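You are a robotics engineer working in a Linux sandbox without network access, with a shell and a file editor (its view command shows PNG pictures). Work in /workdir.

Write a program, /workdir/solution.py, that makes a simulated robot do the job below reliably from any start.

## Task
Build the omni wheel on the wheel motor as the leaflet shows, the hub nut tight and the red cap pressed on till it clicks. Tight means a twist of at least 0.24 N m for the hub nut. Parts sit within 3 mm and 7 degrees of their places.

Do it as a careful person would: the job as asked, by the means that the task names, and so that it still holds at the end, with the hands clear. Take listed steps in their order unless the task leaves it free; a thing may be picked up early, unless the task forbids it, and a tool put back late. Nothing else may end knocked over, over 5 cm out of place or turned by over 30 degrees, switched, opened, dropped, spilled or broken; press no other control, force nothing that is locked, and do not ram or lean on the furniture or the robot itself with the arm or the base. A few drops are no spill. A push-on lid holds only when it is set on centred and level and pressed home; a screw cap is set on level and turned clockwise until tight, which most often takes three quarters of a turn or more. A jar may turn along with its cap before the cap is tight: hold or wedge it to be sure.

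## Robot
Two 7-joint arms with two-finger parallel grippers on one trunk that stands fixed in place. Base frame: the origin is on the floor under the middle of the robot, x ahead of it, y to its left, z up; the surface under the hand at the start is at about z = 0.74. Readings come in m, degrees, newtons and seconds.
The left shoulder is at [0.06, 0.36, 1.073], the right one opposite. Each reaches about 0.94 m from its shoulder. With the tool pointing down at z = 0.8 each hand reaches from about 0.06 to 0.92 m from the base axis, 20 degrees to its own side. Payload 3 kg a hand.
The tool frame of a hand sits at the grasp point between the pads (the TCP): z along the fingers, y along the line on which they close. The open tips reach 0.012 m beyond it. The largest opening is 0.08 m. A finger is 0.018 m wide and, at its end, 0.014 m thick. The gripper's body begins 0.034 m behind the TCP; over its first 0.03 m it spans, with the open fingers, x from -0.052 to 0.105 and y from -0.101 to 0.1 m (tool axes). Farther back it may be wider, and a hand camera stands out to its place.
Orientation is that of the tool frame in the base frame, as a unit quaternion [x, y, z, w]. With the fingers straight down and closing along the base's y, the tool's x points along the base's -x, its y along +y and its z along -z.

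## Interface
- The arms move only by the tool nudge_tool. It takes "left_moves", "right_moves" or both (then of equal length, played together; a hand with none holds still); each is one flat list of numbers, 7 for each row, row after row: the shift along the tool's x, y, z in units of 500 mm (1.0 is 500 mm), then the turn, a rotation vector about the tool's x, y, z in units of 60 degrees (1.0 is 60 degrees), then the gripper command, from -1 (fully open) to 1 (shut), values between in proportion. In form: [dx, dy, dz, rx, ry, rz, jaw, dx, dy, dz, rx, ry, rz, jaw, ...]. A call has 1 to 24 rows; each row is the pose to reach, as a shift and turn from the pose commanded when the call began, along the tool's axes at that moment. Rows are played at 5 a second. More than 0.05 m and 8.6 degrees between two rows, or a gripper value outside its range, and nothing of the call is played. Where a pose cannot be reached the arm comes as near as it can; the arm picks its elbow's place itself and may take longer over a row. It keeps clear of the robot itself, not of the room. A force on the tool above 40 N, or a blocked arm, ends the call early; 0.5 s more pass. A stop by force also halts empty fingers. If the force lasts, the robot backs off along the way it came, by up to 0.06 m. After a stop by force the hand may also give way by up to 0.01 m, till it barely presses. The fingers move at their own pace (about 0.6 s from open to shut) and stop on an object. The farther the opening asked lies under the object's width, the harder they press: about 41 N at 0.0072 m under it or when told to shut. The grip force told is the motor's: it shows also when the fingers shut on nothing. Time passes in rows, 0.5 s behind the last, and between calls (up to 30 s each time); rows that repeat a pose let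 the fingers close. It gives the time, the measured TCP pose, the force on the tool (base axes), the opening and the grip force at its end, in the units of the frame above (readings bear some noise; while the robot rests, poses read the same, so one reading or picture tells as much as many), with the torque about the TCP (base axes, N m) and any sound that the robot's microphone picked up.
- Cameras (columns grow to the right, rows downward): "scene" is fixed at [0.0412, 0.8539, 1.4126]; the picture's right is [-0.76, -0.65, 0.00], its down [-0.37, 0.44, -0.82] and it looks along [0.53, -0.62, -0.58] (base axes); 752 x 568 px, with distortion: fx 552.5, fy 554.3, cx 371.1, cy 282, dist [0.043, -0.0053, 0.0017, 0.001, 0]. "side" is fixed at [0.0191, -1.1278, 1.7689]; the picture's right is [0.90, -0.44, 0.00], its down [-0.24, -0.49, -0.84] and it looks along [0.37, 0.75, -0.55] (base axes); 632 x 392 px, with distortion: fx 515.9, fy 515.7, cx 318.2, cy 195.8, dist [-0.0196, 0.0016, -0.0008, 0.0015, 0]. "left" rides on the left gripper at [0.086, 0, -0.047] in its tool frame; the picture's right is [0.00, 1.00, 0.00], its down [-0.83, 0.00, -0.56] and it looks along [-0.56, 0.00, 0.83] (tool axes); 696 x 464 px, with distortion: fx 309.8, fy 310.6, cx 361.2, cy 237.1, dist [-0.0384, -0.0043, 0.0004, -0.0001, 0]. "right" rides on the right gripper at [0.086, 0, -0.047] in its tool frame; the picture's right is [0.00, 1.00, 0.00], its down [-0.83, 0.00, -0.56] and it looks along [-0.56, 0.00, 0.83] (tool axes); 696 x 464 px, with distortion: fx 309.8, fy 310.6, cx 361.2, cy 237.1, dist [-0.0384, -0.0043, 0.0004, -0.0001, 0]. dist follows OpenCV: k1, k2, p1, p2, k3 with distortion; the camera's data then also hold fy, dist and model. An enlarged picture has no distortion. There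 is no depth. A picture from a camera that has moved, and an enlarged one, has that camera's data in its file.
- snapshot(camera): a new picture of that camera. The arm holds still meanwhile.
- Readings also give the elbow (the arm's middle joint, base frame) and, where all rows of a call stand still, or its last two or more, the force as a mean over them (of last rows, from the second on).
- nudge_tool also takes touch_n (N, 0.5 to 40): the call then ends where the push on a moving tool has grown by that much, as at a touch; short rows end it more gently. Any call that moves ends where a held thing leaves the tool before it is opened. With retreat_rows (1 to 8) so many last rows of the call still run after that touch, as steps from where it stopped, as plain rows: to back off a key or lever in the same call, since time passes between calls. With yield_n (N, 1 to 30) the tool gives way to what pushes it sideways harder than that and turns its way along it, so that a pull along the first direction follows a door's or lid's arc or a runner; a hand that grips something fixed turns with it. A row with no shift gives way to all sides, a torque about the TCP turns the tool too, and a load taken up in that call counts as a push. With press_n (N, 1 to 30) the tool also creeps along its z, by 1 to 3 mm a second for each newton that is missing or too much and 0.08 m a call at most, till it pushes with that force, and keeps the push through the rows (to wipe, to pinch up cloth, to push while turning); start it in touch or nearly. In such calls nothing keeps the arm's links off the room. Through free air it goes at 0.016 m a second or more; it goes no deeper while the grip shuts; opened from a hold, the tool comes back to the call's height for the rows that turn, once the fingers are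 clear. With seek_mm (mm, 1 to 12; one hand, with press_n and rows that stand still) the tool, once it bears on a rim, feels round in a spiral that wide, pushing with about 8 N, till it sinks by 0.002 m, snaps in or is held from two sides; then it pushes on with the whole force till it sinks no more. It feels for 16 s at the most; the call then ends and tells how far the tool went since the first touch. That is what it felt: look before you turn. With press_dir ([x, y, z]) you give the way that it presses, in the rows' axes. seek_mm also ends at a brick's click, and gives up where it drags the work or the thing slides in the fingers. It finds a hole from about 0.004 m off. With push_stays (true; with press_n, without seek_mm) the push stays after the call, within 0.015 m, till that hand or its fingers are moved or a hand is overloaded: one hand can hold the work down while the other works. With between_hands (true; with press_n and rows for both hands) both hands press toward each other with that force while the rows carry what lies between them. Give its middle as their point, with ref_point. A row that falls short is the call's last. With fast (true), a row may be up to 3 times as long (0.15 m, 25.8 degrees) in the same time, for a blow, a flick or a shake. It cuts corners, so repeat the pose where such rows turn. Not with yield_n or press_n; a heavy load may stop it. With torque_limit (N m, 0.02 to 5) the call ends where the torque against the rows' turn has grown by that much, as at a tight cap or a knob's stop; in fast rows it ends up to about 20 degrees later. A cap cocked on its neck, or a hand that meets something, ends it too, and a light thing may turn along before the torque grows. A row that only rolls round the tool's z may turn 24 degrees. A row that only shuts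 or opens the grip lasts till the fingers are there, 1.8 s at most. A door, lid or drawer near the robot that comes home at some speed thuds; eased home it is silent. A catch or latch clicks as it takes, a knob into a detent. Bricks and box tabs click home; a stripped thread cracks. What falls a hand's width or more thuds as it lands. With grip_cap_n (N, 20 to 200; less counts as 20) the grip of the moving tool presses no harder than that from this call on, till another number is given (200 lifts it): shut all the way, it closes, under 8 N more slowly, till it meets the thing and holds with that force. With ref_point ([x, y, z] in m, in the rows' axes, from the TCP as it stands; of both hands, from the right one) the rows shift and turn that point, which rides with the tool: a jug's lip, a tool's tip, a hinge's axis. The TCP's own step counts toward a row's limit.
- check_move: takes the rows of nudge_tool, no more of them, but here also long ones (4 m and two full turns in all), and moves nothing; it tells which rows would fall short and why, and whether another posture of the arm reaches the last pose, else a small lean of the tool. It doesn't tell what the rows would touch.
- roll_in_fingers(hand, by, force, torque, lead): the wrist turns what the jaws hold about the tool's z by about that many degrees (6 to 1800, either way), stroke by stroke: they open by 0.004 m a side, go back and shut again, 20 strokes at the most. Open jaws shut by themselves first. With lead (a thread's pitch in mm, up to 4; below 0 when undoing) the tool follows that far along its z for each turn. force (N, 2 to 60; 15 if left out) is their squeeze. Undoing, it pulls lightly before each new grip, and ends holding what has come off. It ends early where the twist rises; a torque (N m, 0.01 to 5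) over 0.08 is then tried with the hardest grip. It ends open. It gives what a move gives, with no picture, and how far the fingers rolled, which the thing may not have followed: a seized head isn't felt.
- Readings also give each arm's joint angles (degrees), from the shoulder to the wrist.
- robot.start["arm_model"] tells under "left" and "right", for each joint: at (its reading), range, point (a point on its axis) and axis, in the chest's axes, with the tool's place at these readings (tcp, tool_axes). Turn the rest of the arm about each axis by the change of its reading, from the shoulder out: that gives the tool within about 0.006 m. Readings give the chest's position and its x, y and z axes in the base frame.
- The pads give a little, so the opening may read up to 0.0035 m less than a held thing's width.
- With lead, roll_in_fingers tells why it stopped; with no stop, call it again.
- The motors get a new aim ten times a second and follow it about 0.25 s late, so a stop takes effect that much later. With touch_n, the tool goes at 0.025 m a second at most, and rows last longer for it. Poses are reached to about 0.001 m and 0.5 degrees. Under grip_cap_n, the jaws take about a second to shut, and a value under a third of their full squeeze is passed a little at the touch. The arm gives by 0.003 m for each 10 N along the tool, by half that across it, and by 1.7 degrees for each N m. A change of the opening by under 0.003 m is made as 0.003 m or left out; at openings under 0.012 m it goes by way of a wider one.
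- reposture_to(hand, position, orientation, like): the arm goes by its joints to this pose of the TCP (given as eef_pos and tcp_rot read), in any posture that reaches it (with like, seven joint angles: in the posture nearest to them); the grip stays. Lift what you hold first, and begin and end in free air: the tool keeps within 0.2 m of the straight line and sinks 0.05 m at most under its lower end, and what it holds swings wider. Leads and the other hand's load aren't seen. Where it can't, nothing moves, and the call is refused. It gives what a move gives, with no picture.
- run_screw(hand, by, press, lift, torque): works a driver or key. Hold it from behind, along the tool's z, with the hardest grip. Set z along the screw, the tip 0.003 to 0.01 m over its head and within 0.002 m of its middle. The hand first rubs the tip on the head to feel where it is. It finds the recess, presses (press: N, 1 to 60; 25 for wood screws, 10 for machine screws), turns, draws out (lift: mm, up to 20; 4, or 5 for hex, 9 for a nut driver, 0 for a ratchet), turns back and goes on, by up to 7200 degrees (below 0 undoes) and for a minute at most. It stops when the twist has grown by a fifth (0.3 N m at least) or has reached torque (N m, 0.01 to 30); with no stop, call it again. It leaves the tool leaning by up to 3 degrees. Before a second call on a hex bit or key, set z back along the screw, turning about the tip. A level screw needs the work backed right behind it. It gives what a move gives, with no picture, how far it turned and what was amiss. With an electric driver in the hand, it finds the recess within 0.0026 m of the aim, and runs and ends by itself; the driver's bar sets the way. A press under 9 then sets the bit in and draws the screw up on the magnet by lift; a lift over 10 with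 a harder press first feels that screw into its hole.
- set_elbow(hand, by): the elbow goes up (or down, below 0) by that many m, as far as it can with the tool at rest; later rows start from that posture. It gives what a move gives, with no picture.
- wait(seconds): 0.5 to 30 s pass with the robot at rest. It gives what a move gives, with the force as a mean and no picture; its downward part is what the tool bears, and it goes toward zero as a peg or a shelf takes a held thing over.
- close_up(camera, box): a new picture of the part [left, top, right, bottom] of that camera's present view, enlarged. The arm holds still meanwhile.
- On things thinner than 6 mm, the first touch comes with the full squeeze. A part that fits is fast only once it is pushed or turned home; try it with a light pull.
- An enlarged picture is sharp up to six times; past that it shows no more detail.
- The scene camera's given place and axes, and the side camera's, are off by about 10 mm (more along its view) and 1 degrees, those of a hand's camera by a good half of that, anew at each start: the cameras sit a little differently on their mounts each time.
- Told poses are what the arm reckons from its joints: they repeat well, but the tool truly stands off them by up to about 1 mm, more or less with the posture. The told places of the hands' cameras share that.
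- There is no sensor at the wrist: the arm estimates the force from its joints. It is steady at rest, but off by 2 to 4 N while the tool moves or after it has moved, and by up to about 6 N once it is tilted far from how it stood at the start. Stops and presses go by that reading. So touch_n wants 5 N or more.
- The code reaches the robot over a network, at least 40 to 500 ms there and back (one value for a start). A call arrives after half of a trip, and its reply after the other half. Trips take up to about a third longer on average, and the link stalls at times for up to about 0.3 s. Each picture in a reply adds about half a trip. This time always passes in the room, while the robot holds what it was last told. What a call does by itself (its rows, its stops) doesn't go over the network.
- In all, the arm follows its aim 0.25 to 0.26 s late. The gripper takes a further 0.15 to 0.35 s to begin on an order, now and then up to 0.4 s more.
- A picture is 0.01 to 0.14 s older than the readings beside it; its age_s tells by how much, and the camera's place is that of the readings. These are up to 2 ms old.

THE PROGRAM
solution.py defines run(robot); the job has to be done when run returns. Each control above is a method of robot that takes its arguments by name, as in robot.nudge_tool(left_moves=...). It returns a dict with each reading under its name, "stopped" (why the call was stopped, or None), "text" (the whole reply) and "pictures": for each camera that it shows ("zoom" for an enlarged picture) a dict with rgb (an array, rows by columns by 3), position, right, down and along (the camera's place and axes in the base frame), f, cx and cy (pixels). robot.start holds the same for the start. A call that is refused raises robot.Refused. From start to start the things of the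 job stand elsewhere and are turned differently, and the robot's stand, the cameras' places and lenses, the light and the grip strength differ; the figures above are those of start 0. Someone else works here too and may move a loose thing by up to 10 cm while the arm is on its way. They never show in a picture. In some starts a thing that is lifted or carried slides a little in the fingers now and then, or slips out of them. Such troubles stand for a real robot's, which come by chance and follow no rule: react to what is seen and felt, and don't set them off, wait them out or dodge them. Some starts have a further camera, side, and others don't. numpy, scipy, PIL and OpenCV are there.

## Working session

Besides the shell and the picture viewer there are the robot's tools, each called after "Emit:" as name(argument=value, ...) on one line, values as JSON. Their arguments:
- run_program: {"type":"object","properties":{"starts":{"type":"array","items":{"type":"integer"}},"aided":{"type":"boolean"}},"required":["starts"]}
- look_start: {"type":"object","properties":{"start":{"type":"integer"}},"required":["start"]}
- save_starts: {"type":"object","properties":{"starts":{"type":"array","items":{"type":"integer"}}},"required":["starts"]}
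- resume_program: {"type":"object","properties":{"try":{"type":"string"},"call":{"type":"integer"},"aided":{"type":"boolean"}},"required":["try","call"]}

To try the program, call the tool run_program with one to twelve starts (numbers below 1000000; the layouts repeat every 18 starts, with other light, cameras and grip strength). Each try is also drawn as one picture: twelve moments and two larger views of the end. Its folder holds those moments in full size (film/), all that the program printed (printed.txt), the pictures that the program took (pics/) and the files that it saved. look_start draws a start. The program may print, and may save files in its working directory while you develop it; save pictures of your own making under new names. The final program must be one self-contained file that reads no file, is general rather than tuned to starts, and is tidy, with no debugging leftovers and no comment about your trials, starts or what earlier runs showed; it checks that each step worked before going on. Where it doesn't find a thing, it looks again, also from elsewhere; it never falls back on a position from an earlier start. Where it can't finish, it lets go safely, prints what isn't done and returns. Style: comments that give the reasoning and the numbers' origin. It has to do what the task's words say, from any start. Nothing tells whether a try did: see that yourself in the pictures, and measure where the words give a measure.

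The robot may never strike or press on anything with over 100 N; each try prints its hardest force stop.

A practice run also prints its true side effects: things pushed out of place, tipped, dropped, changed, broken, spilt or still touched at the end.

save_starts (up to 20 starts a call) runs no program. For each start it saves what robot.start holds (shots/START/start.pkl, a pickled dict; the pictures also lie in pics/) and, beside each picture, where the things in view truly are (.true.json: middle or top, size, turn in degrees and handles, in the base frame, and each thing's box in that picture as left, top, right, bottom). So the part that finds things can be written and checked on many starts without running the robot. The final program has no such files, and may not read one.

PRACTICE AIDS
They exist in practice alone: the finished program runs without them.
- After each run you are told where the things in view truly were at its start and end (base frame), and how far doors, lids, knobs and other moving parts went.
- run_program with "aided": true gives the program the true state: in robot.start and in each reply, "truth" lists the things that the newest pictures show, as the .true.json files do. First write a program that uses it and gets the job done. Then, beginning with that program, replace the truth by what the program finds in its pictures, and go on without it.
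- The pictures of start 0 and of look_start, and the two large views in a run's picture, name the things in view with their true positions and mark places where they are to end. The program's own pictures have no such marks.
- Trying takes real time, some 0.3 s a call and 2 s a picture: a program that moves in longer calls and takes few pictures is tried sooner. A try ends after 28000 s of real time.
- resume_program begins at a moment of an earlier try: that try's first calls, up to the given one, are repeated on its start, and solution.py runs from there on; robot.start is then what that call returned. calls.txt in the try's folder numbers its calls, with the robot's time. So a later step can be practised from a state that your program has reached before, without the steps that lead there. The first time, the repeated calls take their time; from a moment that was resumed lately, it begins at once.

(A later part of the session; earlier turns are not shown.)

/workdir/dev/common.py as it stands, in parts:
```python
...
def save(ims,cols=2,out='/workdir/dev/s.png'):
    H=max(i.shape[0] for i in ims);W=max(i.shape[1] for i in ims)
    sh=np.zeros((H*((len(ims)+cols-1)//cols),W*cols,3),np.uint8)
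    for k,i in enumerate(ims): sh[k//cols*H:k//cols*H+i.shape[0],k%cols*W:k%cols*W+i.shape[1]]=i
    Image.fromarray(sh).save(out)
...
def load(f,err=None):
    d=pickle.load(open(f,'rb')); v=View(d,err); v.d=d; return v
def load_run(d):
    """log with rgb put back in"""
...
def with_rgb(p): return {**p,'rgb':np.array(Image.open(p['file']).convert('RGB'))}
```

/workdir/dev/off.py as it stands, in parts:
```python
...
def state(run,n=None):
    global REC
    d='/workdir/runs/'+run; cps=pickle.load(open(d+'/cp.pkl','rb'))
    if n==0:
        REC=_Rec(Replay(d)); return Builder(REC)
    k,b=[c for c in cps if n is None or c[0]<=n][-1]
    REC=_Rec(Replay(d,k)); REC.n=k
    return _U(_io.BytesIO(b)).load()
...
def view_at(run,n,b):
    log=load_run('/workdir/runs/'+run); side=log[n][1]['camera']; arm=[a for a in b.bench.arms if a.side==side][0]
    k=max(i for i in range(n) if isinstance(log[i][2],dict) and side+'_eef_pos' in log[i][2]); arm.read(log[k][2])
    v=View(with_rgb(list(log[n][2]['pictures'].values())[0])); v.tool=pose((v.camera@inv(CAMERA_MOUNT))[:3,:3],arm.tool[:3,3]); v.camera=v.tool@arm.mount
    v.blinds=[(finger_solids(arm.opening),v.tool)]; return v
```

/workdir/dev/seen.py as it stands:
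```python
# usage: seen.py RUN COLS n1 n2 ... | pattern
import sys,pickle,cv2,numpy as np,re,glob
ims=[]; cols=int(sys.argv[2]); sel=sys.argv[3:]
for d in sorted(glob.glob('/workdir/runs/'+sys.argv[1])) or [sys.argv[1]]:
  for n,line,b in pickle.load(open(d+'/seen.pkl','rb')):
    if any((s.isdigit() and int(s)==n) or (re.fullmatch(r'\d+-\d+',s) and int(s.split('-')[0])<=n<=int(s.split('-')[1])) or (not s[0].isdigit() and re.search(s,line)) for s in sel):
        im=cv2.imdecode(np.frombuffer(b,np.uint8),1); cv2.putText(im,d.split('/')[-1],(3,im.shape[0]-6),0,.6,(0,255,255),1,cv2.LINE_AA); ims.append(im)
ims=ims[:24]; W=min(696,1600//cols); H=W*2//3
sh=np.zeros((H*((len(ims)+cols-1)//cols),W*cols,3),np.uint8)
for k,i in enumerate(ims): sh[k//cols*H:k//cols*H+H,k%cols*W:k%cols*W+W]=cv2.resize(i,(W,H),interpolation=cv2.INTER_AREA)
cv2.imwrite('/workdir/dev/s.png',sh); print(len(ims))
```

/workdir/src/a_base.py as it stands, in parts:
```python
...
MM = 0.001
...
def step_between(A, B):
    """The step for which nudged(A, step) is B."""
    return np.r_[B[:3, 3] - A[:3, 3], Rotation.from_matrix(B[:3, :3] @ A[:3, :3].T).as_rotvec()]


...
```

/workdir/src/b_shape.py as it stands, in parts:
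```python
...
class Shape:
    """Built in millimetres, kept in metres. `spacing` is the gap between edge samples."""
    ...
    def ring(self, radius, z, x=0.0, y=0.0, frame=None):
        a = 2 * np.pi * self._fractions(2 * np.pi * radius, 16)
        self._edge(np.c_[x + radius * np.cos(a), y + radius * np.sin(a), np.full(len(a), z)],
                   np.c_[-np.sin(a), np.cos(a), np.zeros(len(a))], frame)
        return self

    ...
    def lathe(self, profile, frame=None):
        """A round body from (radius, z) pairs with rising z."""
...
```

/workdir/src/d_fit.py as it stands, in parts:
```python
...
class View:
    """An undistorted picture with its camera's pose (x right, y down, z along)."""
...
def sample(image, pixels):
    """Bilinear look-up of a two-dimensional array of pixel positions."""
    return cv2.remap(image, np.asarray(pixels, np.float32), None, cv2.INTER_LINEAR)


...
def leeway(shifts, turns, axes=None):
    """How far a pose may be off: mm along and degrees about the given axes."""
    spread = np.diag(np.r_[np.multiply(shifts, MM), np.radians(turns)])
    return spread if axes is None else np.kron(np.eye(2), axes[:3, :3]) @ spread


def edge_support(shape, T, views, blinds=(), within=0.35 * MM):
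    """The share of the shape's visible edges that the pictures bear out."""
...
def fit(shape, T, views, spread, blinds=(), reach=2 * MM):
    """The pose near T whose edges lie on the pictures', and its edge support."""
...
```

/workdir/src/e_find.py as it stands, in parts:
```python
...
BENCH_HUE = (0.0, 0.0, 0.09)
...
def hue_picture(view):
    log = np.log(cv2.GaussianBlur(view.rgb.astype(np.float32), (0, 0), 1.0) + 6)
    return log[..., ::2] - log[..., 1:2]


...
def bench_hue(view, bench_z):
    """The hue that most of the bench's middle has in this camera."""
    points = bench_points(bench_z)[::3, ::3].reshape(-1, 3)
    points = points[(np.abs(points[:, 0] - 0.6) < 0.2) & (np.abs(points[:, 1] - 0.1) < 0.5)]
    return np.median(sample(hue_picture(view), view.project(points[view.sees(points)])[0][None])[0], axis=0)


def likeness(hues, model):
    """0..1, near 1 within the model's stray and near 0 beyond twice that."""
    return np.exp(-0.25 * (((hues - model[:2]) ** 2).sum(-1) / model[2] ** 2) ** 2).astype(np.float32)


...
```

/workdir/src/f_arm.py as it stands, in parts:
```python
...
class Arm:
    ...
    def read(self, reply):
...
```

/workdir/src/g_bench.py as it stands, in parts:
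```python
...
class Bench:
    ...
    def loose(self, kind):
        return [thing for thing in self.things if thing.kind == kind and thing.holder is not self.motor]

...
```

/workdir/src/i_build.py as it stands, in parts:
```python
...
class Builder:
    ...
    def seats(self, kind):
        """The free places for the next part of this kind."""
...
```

```bash
cd /workdir; sed -n 185,198p runs/017_start1/notes.txt | cut -c1-170; ls runs/017_start1/pics | grep -v json | sed -n '150,175p'; cat dev/off.py; python3 - <<'E'
import pickle,numpy as np
L=pickle.load(open('/workdir/runs/017_start1/log.pkl','rb'))
for n in range(366,382):
    name,kw,r=L[n]
    print(n,name,len(kw.get('right_moves',[]))//7, r.get('right_eef_pos'),r.get('right_opening'),r.get('clock'),r.get('heard'))
E
```

```text
347 431s   confirm 0.70 [ 630.1 -261.1  760.4] y-58.4 t89.9 moved [ 0.1  0.  -0. ]
351 437s   grip 35.0 29.9 [ 0.3 -0.4  0.5] [-2.9 -2.4  2.2]
356 444s   hold 0.88 [ 0.3  0.1  3.2 -0.2 -0.1  0.1]
357 444s   wheel white plate 0.83 [615.7 -10.  804.2] y-90.5 t0.1
360 449s   in roller [ 1.   0.1 -0.1] [-5.6 -4.6  7.7]
364 454s   seated roller 0.85 [ 0.6 -0.2  0.7  0.1  0.1  0.4]
364 454s STEP roller 12
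364 454s === checkpoint
365 454s plan roller right cost 3.03 of 2 88/0 -91/0
369 460s   holder 0.73 [ 595.5 -280.8  741.2] y-2.2 t0.2
369 460s   confirm 0.73 [ 631.9 -219.   760.2] y-66.5 t89.9 moved [ 0.  0. -0.]
373 466s   grip 35.0 30.5 [-0.1  0.7 -0.2] [-3.1 -0.8  0.6]
376 472s    TEXT stopped in row 22 (right hand): the held thing left the tool; the commanded pose is now the measured one
376 472s TROUBLE the right arm stopped on its way: stopped in row 22 (right hand): the held thing left the tool; the commanded pose is now the measured one
574_left.png
# offline: state(run, call) gives the builder at a checkpoint with a replaying robot
exec(open('/workdir/dev/common.py').read())
exec(open('/workdir/dev/rec.py').read())
ECHO=True
class Diverged(BaseException): pass
class Replay:
    class Refused(Exception): pass
    def __init__(s,d,n=0):
        s.log=load_run(d); s.n=n; s.start=s.full(s.log[0][2])
    def full(s,r): return {**r,'pictures':{c:with_rgb(p) for c,p in r['pictures'].items() if os.path.exists(p['file'] or '')}}
    def __getattr__(s,name):
        def call(**kw):
            if name=='check_move':
                if s.n+1<len(s.log) and s.log[s.n+1][0]==name: s.n+=1; REC.n=s.n; return s.log[s.n][2]
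                REC.n=s.n; return dict(text='every row is in reach',pictures={})
            s.n+=1
            while s.n<len(s.log) and s.log[s.n][0]=='check_move': s.n+=1
            REC.n=s.n
            if s.n>=len(s.log) or s.log[s.n][0]!=name: raise Diverged('%d wanted %s'%(s.n,name))
            r=s.log[s.n][2]
            if isinstance(r,str): raise s.Refused(r)
            return s.full(r)
        return call
def state(run,n=None):
    global REC
    d='/workdir/runs/'+run; cps=pickle.load(open(d+'/cp.pkl','rb'))
    if n==0:
        REC=_Rec(Replay(d)); return Builder(REC)
    k,b=[c for c in cps if n is None or c[0]<=n][-1]
    REC=_Rec(Replay(d,k)); REC.n=k
    return _U(_io.BytesIO(b)).load()
def seen(pat='',cols=3):
    import re
    ims=[cv2.imdecode(np.frombuffer(b,np.uint8),1)[...,::-1] for n,l,b in _SEEN if re.search(pat,l)][:24]; W=min(696,1600//cols)
    save([cv2.resize(i,(W,W*2//3),interpolation=cv2.INTER_AREA) for i in ims],cols)
def view_at(run,n,b):
    log=load_run('/workdir/runs/'+run); side=log[n][1]['camera']; arm=[a for a in b.bench.arms if a.side==side][0]
    k=max(i for i in range(n) if isinstance(log[i][2],dict) and side+'_eef_pos' in log[i][2]); arm.read(log[k][2])
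    v=View(with_rgb(list(log[n][2]['pictures'].values())[0])); v.tool=pose((v.camera@inv(CAMERA_MOUNT))[:3,:3],arm.tool[:3,3]); v.camera=v.tool@arm.mount
    v.blinds=[(finger_solids(arm.opening),v.tool)]; return v
366 check_move 24 None None None None
367 nudge_tool 19 [0.6314, -0.2184, 0.8155] 0.046 458.8 None
368 wait 0 [0.6314, -0.2185, 0.8155] 0.046 459.9 None
369 close_up 0 None None None None
370 nudge_tool 3 [0.6318, -0.2197, 0.8006] 0.046 461.4 None
371 nudge_tool 3 [0.6318, -0.2193, 0.7869] 0.046 462.6 None
372 nudge_tool 2 [0.6318, -0.2184, 0.7747] 0.046 463.7 None
373 nudge_tool 2 [0.6318, -0.2183, 0.775] 0.035 465.6 None
374 nudge_tool 4 [0.6312, -0.2181, 0.8056] 0.035 467.0 None
375 check_move 24 None None None None
376 nudge_tool 24 [0.6212, -0.0277, 0.9253] 0.0 472.0 None
377 wait 0 [0.6214, -0.0279, 0.9253] 0.0 473.1 None
378 wait 0 [0.6214, -0.0279, 0.9253] 0.0 474.2 None
379 check_move 24 None None None None
380 nudge_tool 5 [0.6212, -0.016, 0.9889] 0.08 476.1 None
381 snapshot 0 None None None None
```

```bash
cd /workdir; ls runs/017_start1/pics | grep -v json | wc -l; cat dev/common.py; python3 - <<'E'
exec(open('/workdir/dev/off.py').read())
b=state('017_start1',376)
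log=load_run('/workdir/runs/017_start1')
ims=[]
for n,(name,kw,r) in enumerate(log):
    if n>376 and name=='snapshot' and len(ims)<4:
        p=list(r['pictures'].values())[0]; print(n,p['file'])
        try: ims.append(with_rgb(p)['rgb'])
        except Exception as e: print(e)
save(ims,2)
E
```

```text
150
import sys,pickle,glob,os,time,json
for f in sorted(glob.glob('/workdir/src/*.py')):
    exec(compile(open(f).read(),f,'exec'))
from PIL import Image
np.set_printoptions(suppress=True,linewidth=170,precision=4)
def draw(view,items,blinds=(),scale=1,col=((0,255,0),(255,255,0),(0,255,255),(255,0,255))):
    im=cv2.resize(view.rgb,None,fx=scale,fy=scale,interpolation=cv2.INTER_CUBIC)
    im=np.ascontiguousarray((255*(im/255.)**0.7).astype(np.uint8))
    for k,(sh,T) in enumerate(items):
        pts,px,n,sc=visible_edges(sh,T,view,list(blinds)+[it for j,it in enumerate(items) if j!=k])
        for p in (px+0.5)*scale-0.5: cv2.circle(im,tuple(np.rint(p*16).astype(int).tolist()),12,col[k%len(col)],-1,cv2.LINE_AA,4)
    return im
def save(ims,cols=2,out='/workdir/dev/s.png'):
    H=max(i.shape[0] for i in ims);W=max(i.shape[1] for i in ims)
    sh=np.zeros((H*((len(ims)+cols-1)//cols),W*cols,3),np.uint8)
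    for k,i in enumerate(ims): sh[k//cols*H:k//cols*H+i.shape[0],k%cols*W:k%cols*W+i.shape[1]]=i
    Image.fromarray(sh).save(out)
def show(T): return '%s yaw %.1f tilt %.2f'%(np.round(T[:3,3]*1e3,1),heading(T[:3,0]),angle_between(T[:3,2],UP))
def param_fit(make,P,items,spread,free=None,sizes=(2,1.5,1,0.7,0.5,0.4,0.3,0.3),sig=2.0):
    """items: list of [view,T,blinds]; common pose correction + per view correction."""
    names=free or list(P); P=dict(P); n=len(names); m=len(items)
    tot=np.zeros(n+6+6*m); pv=leeway([.5]*3,[.05]*3)
    for size in sizes:
        sh=make(P); alt=[make({**P,k:P[k]+1e-4}) for k in names]
        A=[];O=[];W=[];S=[]
        for i,(v,T,bl) in enumerate(items):
            eye=carry(inv(T),v.eye); p0=sh.edges_from(eye)[0]; seen=v.sees(carry(T,p0),[*bl,(sh,T)])
            pts,pull,off,w,sc=edge_equations(sh,T,v,bl,size*MM)
            r=np.zeros((len(pts),len(tot)))
            for k,a in enumerate(alt):
                r[:,k]=(((a.edges_from(eye)[0]-p0)[seen]@T[:3,:3].T)*pull).sum(1)/1e-4*sig
            J=np.c_[pull,np.cross(pts-T[:3,3],pull)]
            r[:,n:n+6]=J@spread; r[:,n+6+6*i:n+12+6*i]=J@pv
            A.append(r);O.append(off);W.append(w);S.append(sc)
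        A,O,W,S=map(np.concatenate,(A,O,W,S))
        st=robust_solve(A,O,W,np.maximum(0.5*size*MM*S,0.5),tot); tot+=st
        for k,nm in enumerate(names): P[nm]+=st[k]*sig
        for i,it in enumerate(items): it[1]=nudged(it[1],spread@st[n:n+6]+pv@st[n+6+6*i:n+12+6*i])
    print({k:round(float(P[k]),2) for k in names})
    sh=make(P)
    for v,T,bl in items: print('  ',show(T),'%.2f'%edge_support(sh,T,[v],bl))
    return P
def load(f,err=None):
    d=pickle.load(open(f,'rb')); v=View(d,err); v.d=d; return v
def load_run(d):
    """log with rgb put back in"""
    log=pickle.load(open(d+'/log.pkl','rb'))
    files=sorted(glob.glob(d+'/pics/*.png'),key=lambda f:int(os.path.basename(f).split('_')[0]))
    first=[f for f in files if os.path.basename(f).startswith('000_')]; rest=[f for f in files if f not in first]
    for c,p in log[0][2]['pictures'].items(): p['file']=d+'/pics/000_%s.png'%c
    k=max(0,len(rest)-sum(len(r['pictures']) for _,_,r in log[1:] if isinstance(r,dict)))
    for name,kw,r in log[1:]:
        if isinstance(r,dict):
            for c,p in r['pictures'].items():
                p['file']=rest[k] if k<len(rest) else None; k+=1
    return log
def with_rgb(p): return {**p,'rgb':np.array(Image.open(p['file']).convert('RGB'))}
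381 /workdir/runs/017_start1/pics/423_right.png
388 /workdir/runs/017_start1/pics/430_right.png
401 /workdir/runs/017_start1/pics/444_right.png
412 /workdir/runs/017_start1/pics/456_right.png
```

View /workdir/dev/s.png

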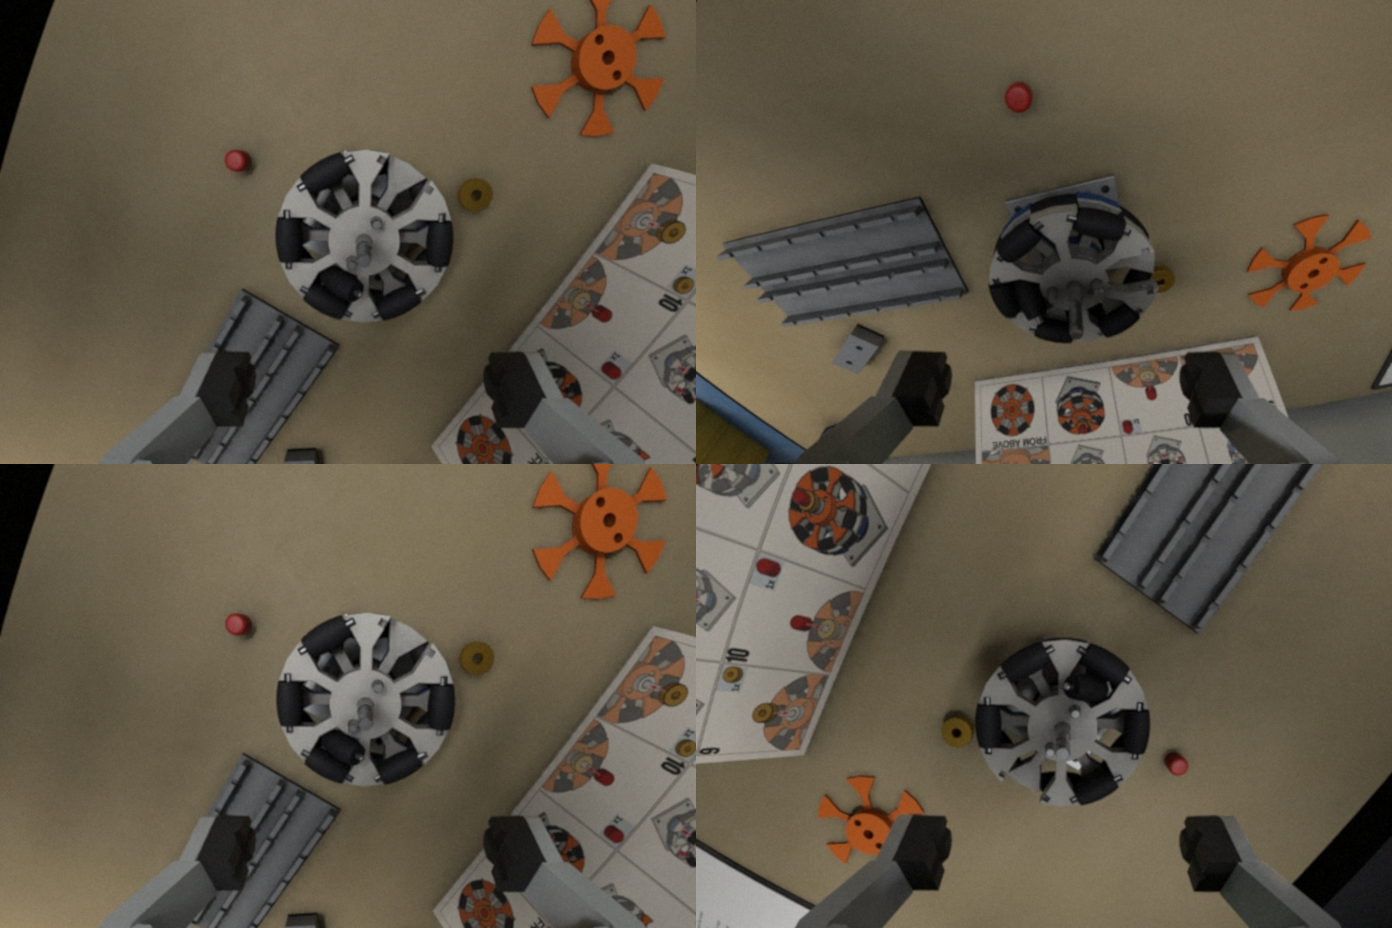

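```bash
cd /workdir; sed -n '1,95p' src/e_find.py; sed -n '120,170p' src/c_parts.py
```

```text
# --------------------------------------------------------------------------
# Finding things on the bench by their hue
# --------------------------------------------------------------------------

# Hues are log(red / green) and log(blue / green), less the bench top's own. That takes
# out both the light and the camera's cast. The last number is how far a hue may stray.
BENCH_HUE = (0.0, 0.0, 0.09)
GREY = (-0.09, 0.24, 0.11)
HUES = {"blue plate": (-0.55, 0.76, 0.25), "orange plate": (0.58, -0.57, 0.25),
        "nut": (0.17, -0.75, 0.28), "cap": (1.0, 0.12, 0.35)}

# Per thing: the height (mm) of the face that shows most, half its length and width (one
# number: a radius), and the turn after which it looks the same.
FOOTPRINTS = {"motor": (8, (55, 55), 180), "rack": (15, (64, 130), 180), "block": (16, (42, 20), 180),
              "blue plate": (10, (72,), 180), "white plate": (14, (72,), 180), "orange plate": (5, (72,), 180),
              "spacer": (8, (14,), 0), "nut": (9, (17,), 0), "cap": (12, (11,), 0)}
BENCH_GRID = 4 * MM
BENCH_X, BENCH_Y = np.arange(0.16, 1.1, BENCH_GRID), np.arange(-0.8, 0.9, BENCH_GRID)  # within the arms' reach


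def hue_picture(view):
    log = np.log(cv2.GaussianBlur(view.rgb.astype(np.float32), (0, 0), 1.0) + 6)
    return log[..., ::2] - log[..., 1:2]


def bench_points(z):
    return np.stack(np.meshgrid(BENCH_X, BENCH_Y, [z], indexing="ij"), -1)[:, :, 0]


def bench_hue(view, bench_z):
    """The hue that most of the bench's middle has in this camera."""
    points = bench_points(bench_z)[::3, ::3].reshape(-1, 3)
    points = points[(np.abs(points[:, 0] - 0.6) < 0.2) & (np.abs(points[:, 1] - 0.1) < 0.5)]
    return np.median(sample(hue_picture(view), view.project(points[view.sees(points)])[0][None])[0], axis=0)


def likeness(hues, model):
    """0..1, near 1 within the model's stray and near 0 beyond twice that."""
    return np.exp(-0.25 * (((hues - model[:2]) ** 2).sum(-1) / model[2] ** 2) ** 2).astype(np.float32)


def footprint(half, yaw, grown):
    reach = int((np.linalg.norm(half) + 20) * MM / BENCH_GRID)
    line = np.arange(-reach, reach + 1) * BENCH_GRID / MM
    flat = np.stack(np.meshgrid(line, line, indexing="ij"), -1) @ turn("z", yaw)[:2, :2]
    if len(half) == 1:
        return np.float32(np.linalg.norm(flat, axis=2) <= half[0] + grown)
    return np.float32((np.abs(flat) <= np.add(half, grown)).all(2))


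def patches(view, hues, model, z, half, most=4):
    """Where a patch of this hue and size lies at height z, with other hues round it: (merit, x, y, yaw)."""
    points = bench_points(z)
    seen = view.sees(points[::2, ::2].reshape(-1, 3)).reshape(points[::2, ::2].shape[:2])
    seen = cv2.resize(np.float32(seen), points.shape[1::-1])
    own = sample(likeness(hues, model), view.project(points)[0]) * seen
    yaws = [0] if len(half) == 1 else np.arange(0, 180, 7.5)
    merits = []
    for yaw in yaws:
        inner = footprint(half, yaw, 0)
        rim = footprint(half, yaw, 16) - footprint(half, yaw, 5)
        merits.append(cv2.filter2D(own, -1, inner / inner.sum())
                      * cv2.filter2D(0.5 + 0.5 * seen - own, -1, rim / rim.sum()) ** 2)
    merit, best_yaw = np.max(merits, axis=0), np.argmax(merits, axis=0)
    found = []
    while len(found) < most and merit.max() > 0.1:
        cell = np.unravel_index(merit.argmax(), merit.shape)
        found.append((float(merit[cell]), *points[cell][:2], yaws[best_yaw[cell]]))
        merit[np.linalg.norm(points - points[cell], axis=2) < (max(half) + 8) * MM] = 0
    return found


def candidates(name, view, hues, bench_z):
    """Rough poses of the thing standing on the bench, with their merits."""
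    height, half, _ = FOOTPRINTS[name]
    return [(merit, shift(x, y, bench_z) @ turn("z", yaw))
            for merit, x, y, yaw in patches(view, hues, HUES.get(name, GREY), bench_z + height * MM, half)]


def pin_down(name, shape, rough, view, radius, spread, blinds=()):
    """Search round a rough pose on the bench, through all turns that its footprint leaves open."""
    _, half, period = FOOTPRINTS[name]
    if len(half) == 1:
        yaws = np.arange(0, 60, 3) if period else [0]
    else:
        yaws = np.arange(-12, 13, 3) if name != "rack" else np.arange(-6, 7, 1.5)
    grid = (1.5 if max(half) < 30 else 2.5) * MM
    T, support = search(shape, [rough @ turn("z", yaw) for yaw in yaws], disc_of_shifts(radius, grid), grid,
                        [view], spread, blinds)
    if name in PLATE_HEIGHT or name == "motor":
        T, support = fit(shape, turned_to_holes(name, T, [view]), [view], spread, blinds)
    return T, support

LYING = turn("y", 90)  # lays a roller along x
CONTENTS = {"rack": ("roller", [shift(x * MM, (k - 2.5) * 42 * MM, 19.3 * MM) @ LYING
                                for k in range(6) for x in (-34, 34)]),
            "block": ("dowel", [shift(x * MM, 0, (4 + DOWEL_HALF) * MM) for x in (-22, 22)])}
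HOLDERS = {part: holder for holder, (part, _) in CONTENTS.items()}

# The hand camera's told pose in the tool frame.
CAMERA_MOUNT = shift(0.0858, 0, -0.0467) @ turn("y", -34.24) @ turn("z", 90)
FINGERTIP = 12.2 * MM  # beyond the TCP


def both_fingers(finger, opening):
    mirror = np.diag([1.0, -1, 1, 1])
    return Shape().add(finger, shift(y=opening / 2)).add(finger, mirror @ shift(y=opening / 2))


def finger_edges(opening):
    """The edges of the fingers that the hand's own camera sees; y counts outward from a pad's face."""
    finger = Shape(0.8).line((7.9, 1, 10.3), (7.9, 13, 10.3)).line((-7.3, 1, -6.4), (-7.3, 7, -6.4))
    for y in (9.5, 14.3):
        finger.line((9.1, y, -4.9), (9.1, y, 8.1))
    finger.line((9.1, 15.5, -6.1), (10.8, 26.3, -24.9)).line((9.1, 8.4, -6.1), (10.8, 18, -24.9))
    return both_fingers(finger.line((-8.3, 8.3, -6.4), (-10, 18, -24.9)), opening)


def finger_solids(opening, margin=1.0):
    """The room that the fingers take, in the tool frame."""
    across = pose(np.array([[0, 0, 1], [1, 0, 0], [0, 1, 0]]))  # polygons in (y, z), drawn out along x
    finger = Shape().box(-8.8 - margin, 8.8 + margin, -margin / 2, 14.5 + margin, -6 - margin, 12.2 + margin / 2)
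    finger.solid([(8 - margin, -5), (18 - margin, -25), (18 - margin, -40), (26.5 + margin, -40),
                  (26.5 + margin, -24), (15.5 + margin, -5)], -10 - margin, 10 + margin, across)
    return both_fingers(finger, opening)


def hand_body():
    """Palm, plug box, camera, its stalk and the wrist, in the tool frame."""
    side = turn("x", 90)  # polygons in (x, z), drawn out along y
    shape = Shape().solid([(-30, -100), (30, -100), (22, -50), (18, -34), (-18, -34), (-22, -50)], -104, 104, side)
    shape.box(-52, -20, -45, 45, -94, -54).box(66, 105, -18, 18, -75, -34)
    shape.solid([(22, -105), (34, -120), (95, -65), (80, -50)], -10, 10, side)
    return shape.lathe([(50, -260), (50, -100)])


HAND_BODY = hand_body()
```

```bash
cd /workdir; python3 dev/seen.py '017*' 3 'seated cap'
```

```text
6
```

View /workdir/dev/s.png

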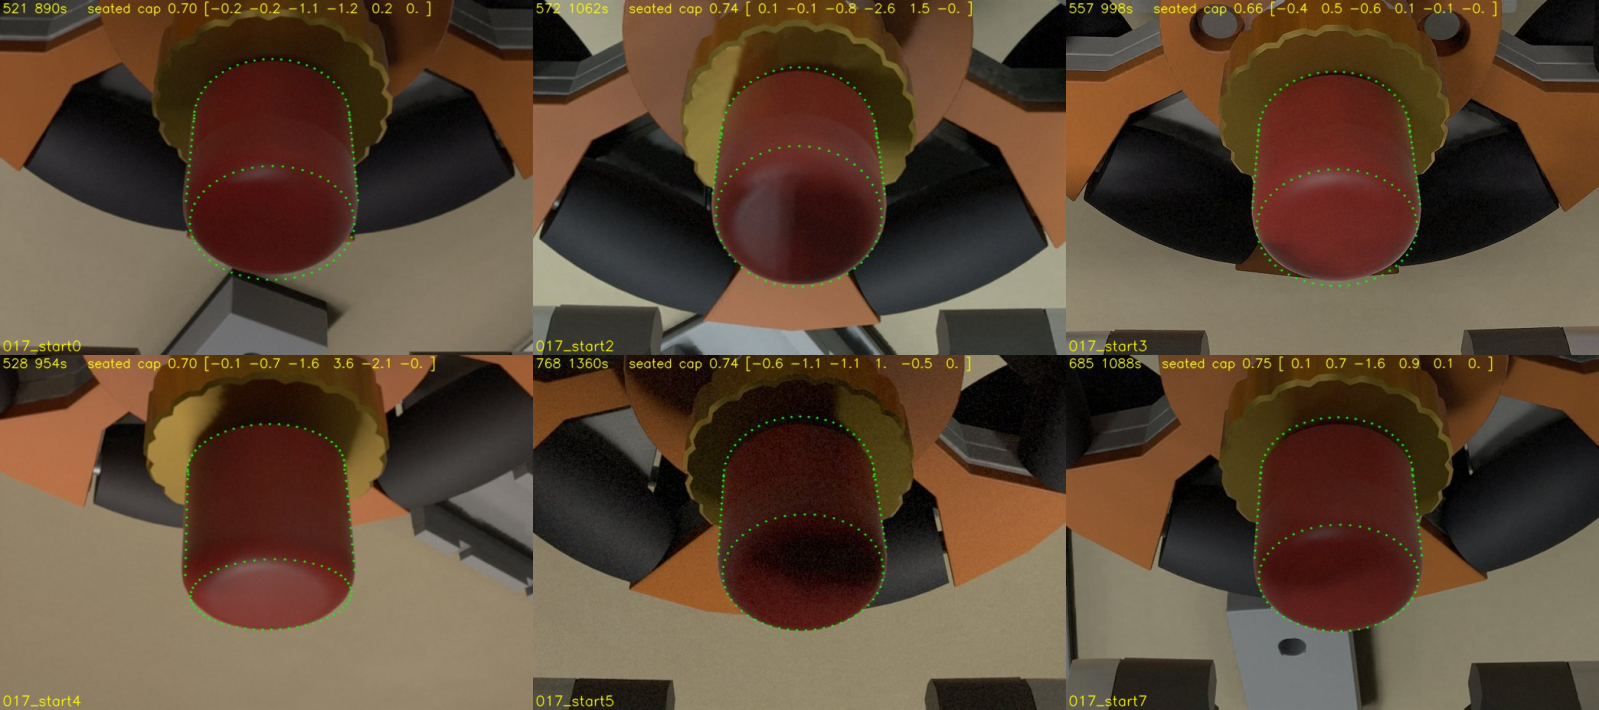

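```bash
cd /workdir; python3 - <<'E'
exec(open('/workdir/dev/off.py').read())
import itertools
items=[]
for s in (0,2,3,4,5,7):
    run='017_start%d'%s
    cps=pickle.load(open('/workdir/runs/'+run+'/cp.pkl','rb'))
    notes=open('/workdir/runs/'+run+'/notes.txt').read().split('\n')
    k=[i for i,l in enumerate(notes) if 'STEP cap' in l][0]; n0=int(notes[k].split()[0])
    b=state(run,n0)
    for l in notes[k:]:
        if 'TROUBLE' in l: break
        if 'confirm' in l:
            v=view_at(run,int(l.split()[0]),b); items.append((v,b.bench.loose('cap')[0].pose,'bench'))
        if 'seated cap' in l:
            v=view_at(run,int(l.split()[0]),b); items.append((v,b.seats('cap')[0],'seat'))
def make(R,H,F):
    a=np.radians(np.arange(0,81,8))
    return Shape(1.2).lathe([(R,0),*zip(R-F+F*np.cos(a),H-F+F*np.sin(a))]).ring(R,0.2)
res=[]
for R,H,F in itertools.product((10.9,11.0),(18.5,19,19.5,20),(2,3,4)):
    sh=make(R,H,F); sup=[];dz=[]
    for v,T,w in items:
        T2,s=fit(sh,T,[v],leeway([2,2,1],[.2,.2,.2])); sup.append(edge_support(sh,T2,[v],within=0.15*MM)); dz.append((T2[2,3]-T[2,3])*1e3)
    res.append((np.mean(sup),R,H,F,np.mean(dz[0::2]),np.mean(dz[1::2])))
for r in sorted(res)[::-1][:8]: print(np.round(r,2))
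sh=make(*sorted(res)[-1][1:4]); ims=[]
for v,T,w in items:
    T2,s=fit(sh,T,[v],leeway([1,1,1.5],[2,2,2])); print(w,round(s,2),(step_between(T,T2)*[1e3,1e3,1e3,57,57,57]).round(1))
E
```

```text
[ 0.98 11.   19.    4.    0.98  0.33]
[ 0.97 11.   18.5   3.    0.7   0.06]
[ 0.97 10.9  18.5   3.    1.33  0.65]
[ 0.97 10.9  19.    4.    1.54  0.88]
[ 0.95 11.   19.5   4.    0.38 -0.27]
[ 0.94 11.   19.    3.    0.1  -0.58]
[ 0.92 10.9  19.5   4.    0.98  0.29]
[ 0.92 10.9  19.    3.    0.68 -0.03]
bench 1.0 [ 1.1  1.5 -0.4 -0.2 -0.5 -0. ]
seat 0.99 [-0.9  0.7  0.1 -0.5 -0.3 -0. ]
bench 1.0 [-0.6 -0.   0.7  0.1 -0.2 -0. ]
seat 1.0 [ 0.3  0.2  0.7  0.3 -0.   0. ]
bench 1.0 [-1.2 -1.2  3.2  0.1  0.4  0. ]
seat 1.0 [-0.7  0.5  0.6  0.1 -0.4  0. ]
bench 1.0 [ 0.4 -1.2  0.9 -0.3  0.4 -0. ]
seat 0.98 [ 1.2 -0.8 -0.  -0.7  0.7 -0. ]
bench 1.0 [ 0.3  0.5  2.4 -0.4 -0.2 -0. ]
seat 0.99 [-0.5 -0.8  0.3  0.6 -0.2 -0. ]
bench 1.0 [-0.9  2.5 -0.7 -0.5 -0.2  0. ]
seat 0.97 [ 0.1  1.   0.2 -0.5 -0.2 -0. ]
```

```bash
cd /workdir; cat dev/ed.py; python3 - <<'E'
exec(open('/workdir/dev/common.py').read())
for d in sorted(glob.glob('/workdir/shots/*'),key=lambda s:int(s.split('/')[-1])):
    st=pickle.load(open(d+'/start.pkl','rb')); v=View(st['pictures']['right'])
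    tr=json.load(open(glob.glob(d+'/pics/*right*.true.json')[0]))
    th=tr if isinstance(tr,list) else tr.get('things')
    P=np.array([t['middle'] for t in th if 'roller' in t['name']])
    if len(P)<6: continue
    hues=hue_picture(v)-bench_hue(v,0.74); g=cv2.GaussianBlur(v.rgb.mean(2,dtype=np.float32),(0,0),1)
    ref=np.median(g[likeness(hues,BENCH_HUE)>0.5])
    B=np.array([t['box'] for t in th if 'roller' in t['name']]); c=(B[:,:2]+B[:,2:])/2
    r=sample(g,c[None])[0]/ref
    print(d[-2:],'%.0f'%ref,np.percentile(r,[10,50,90]).round(2),end=' | ')
E
```

```text
def sub(p,old,new):
    p='/workdir/src/'+p; s=open(p).read(); assert s.count(old)==1,(p,old,s.count(old)); open(p,'w').write(s.replace(old,new))
def between(p,a,b,new):
    p='/workdir/src/'+p; s=open(p).read(); assert s.count(a)==1,(a,s.count(a)); i=s.index(a); j=s.index(b,i+1) if b else len(s); open(p,'w').write(s[:i]+new+s[j:])Traceback (most recent call last):
  File "<stdin>", line 6, in <module>
KeyError: 'middle'
```

```bash
cd /workdir; python3 - <<'E'
exec(open('/workdir/dev/common.py').read())
for d in sorted(glob.glob('/workdir/shots/*'),key=lambda s:int(s.split('/')[-1])):
    st=pickle.load(open(d+'/start.pkl','rb')); v=View(st['pictures']['right'])
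    tr=json.load(open(glob.glob(d+'/pics/*right*.true.json')[0]))
    th=tr if isinstance(tr,list) else tr.get('things')
    B=np.array([t['box'] for t in th if 'roller' in t['name']])
    if len(B)<6: continue
    hues=hue_picture(v)-bench_hue(v,0.74); g=cv2.GaussianBlur(v.rgb.mean(2,dtype=np.float32),(0,0),1)
    ref=np.median(g[likeness(hues,BENCH_HUE)>0.5])
    c=(B[:,:2]+B[:,2:])/2
    r=sample(cv2.GaussianBlur(st['pictures']['right']['rgb'].mean(2,dtype=np.float32),(0,0),1),c[None])[0]/ref
    print(d[-2:],'%.0f'%ref,np.percentile(r,[10,50,90]).round(2),end=' | ')
E
```

```text
/0 88 [0.35 0.4  0.42] | /1 101 [0.25 0.31 0.34] | /2 102 [0.45 0.47 0.49] | /3 90 [0.36 0.38 0.4 ] | /4 93 [0.21 0.28 0.33] | /5 93 [0.25 0.33 0.37] | /6 91 [0.36 0.41 0.45] | /7 93 [0.26 0.29 0.32] | Traceback (most recent call last):
  File "<stdin>", line 6, in <module>
KeyError: 'box'
```

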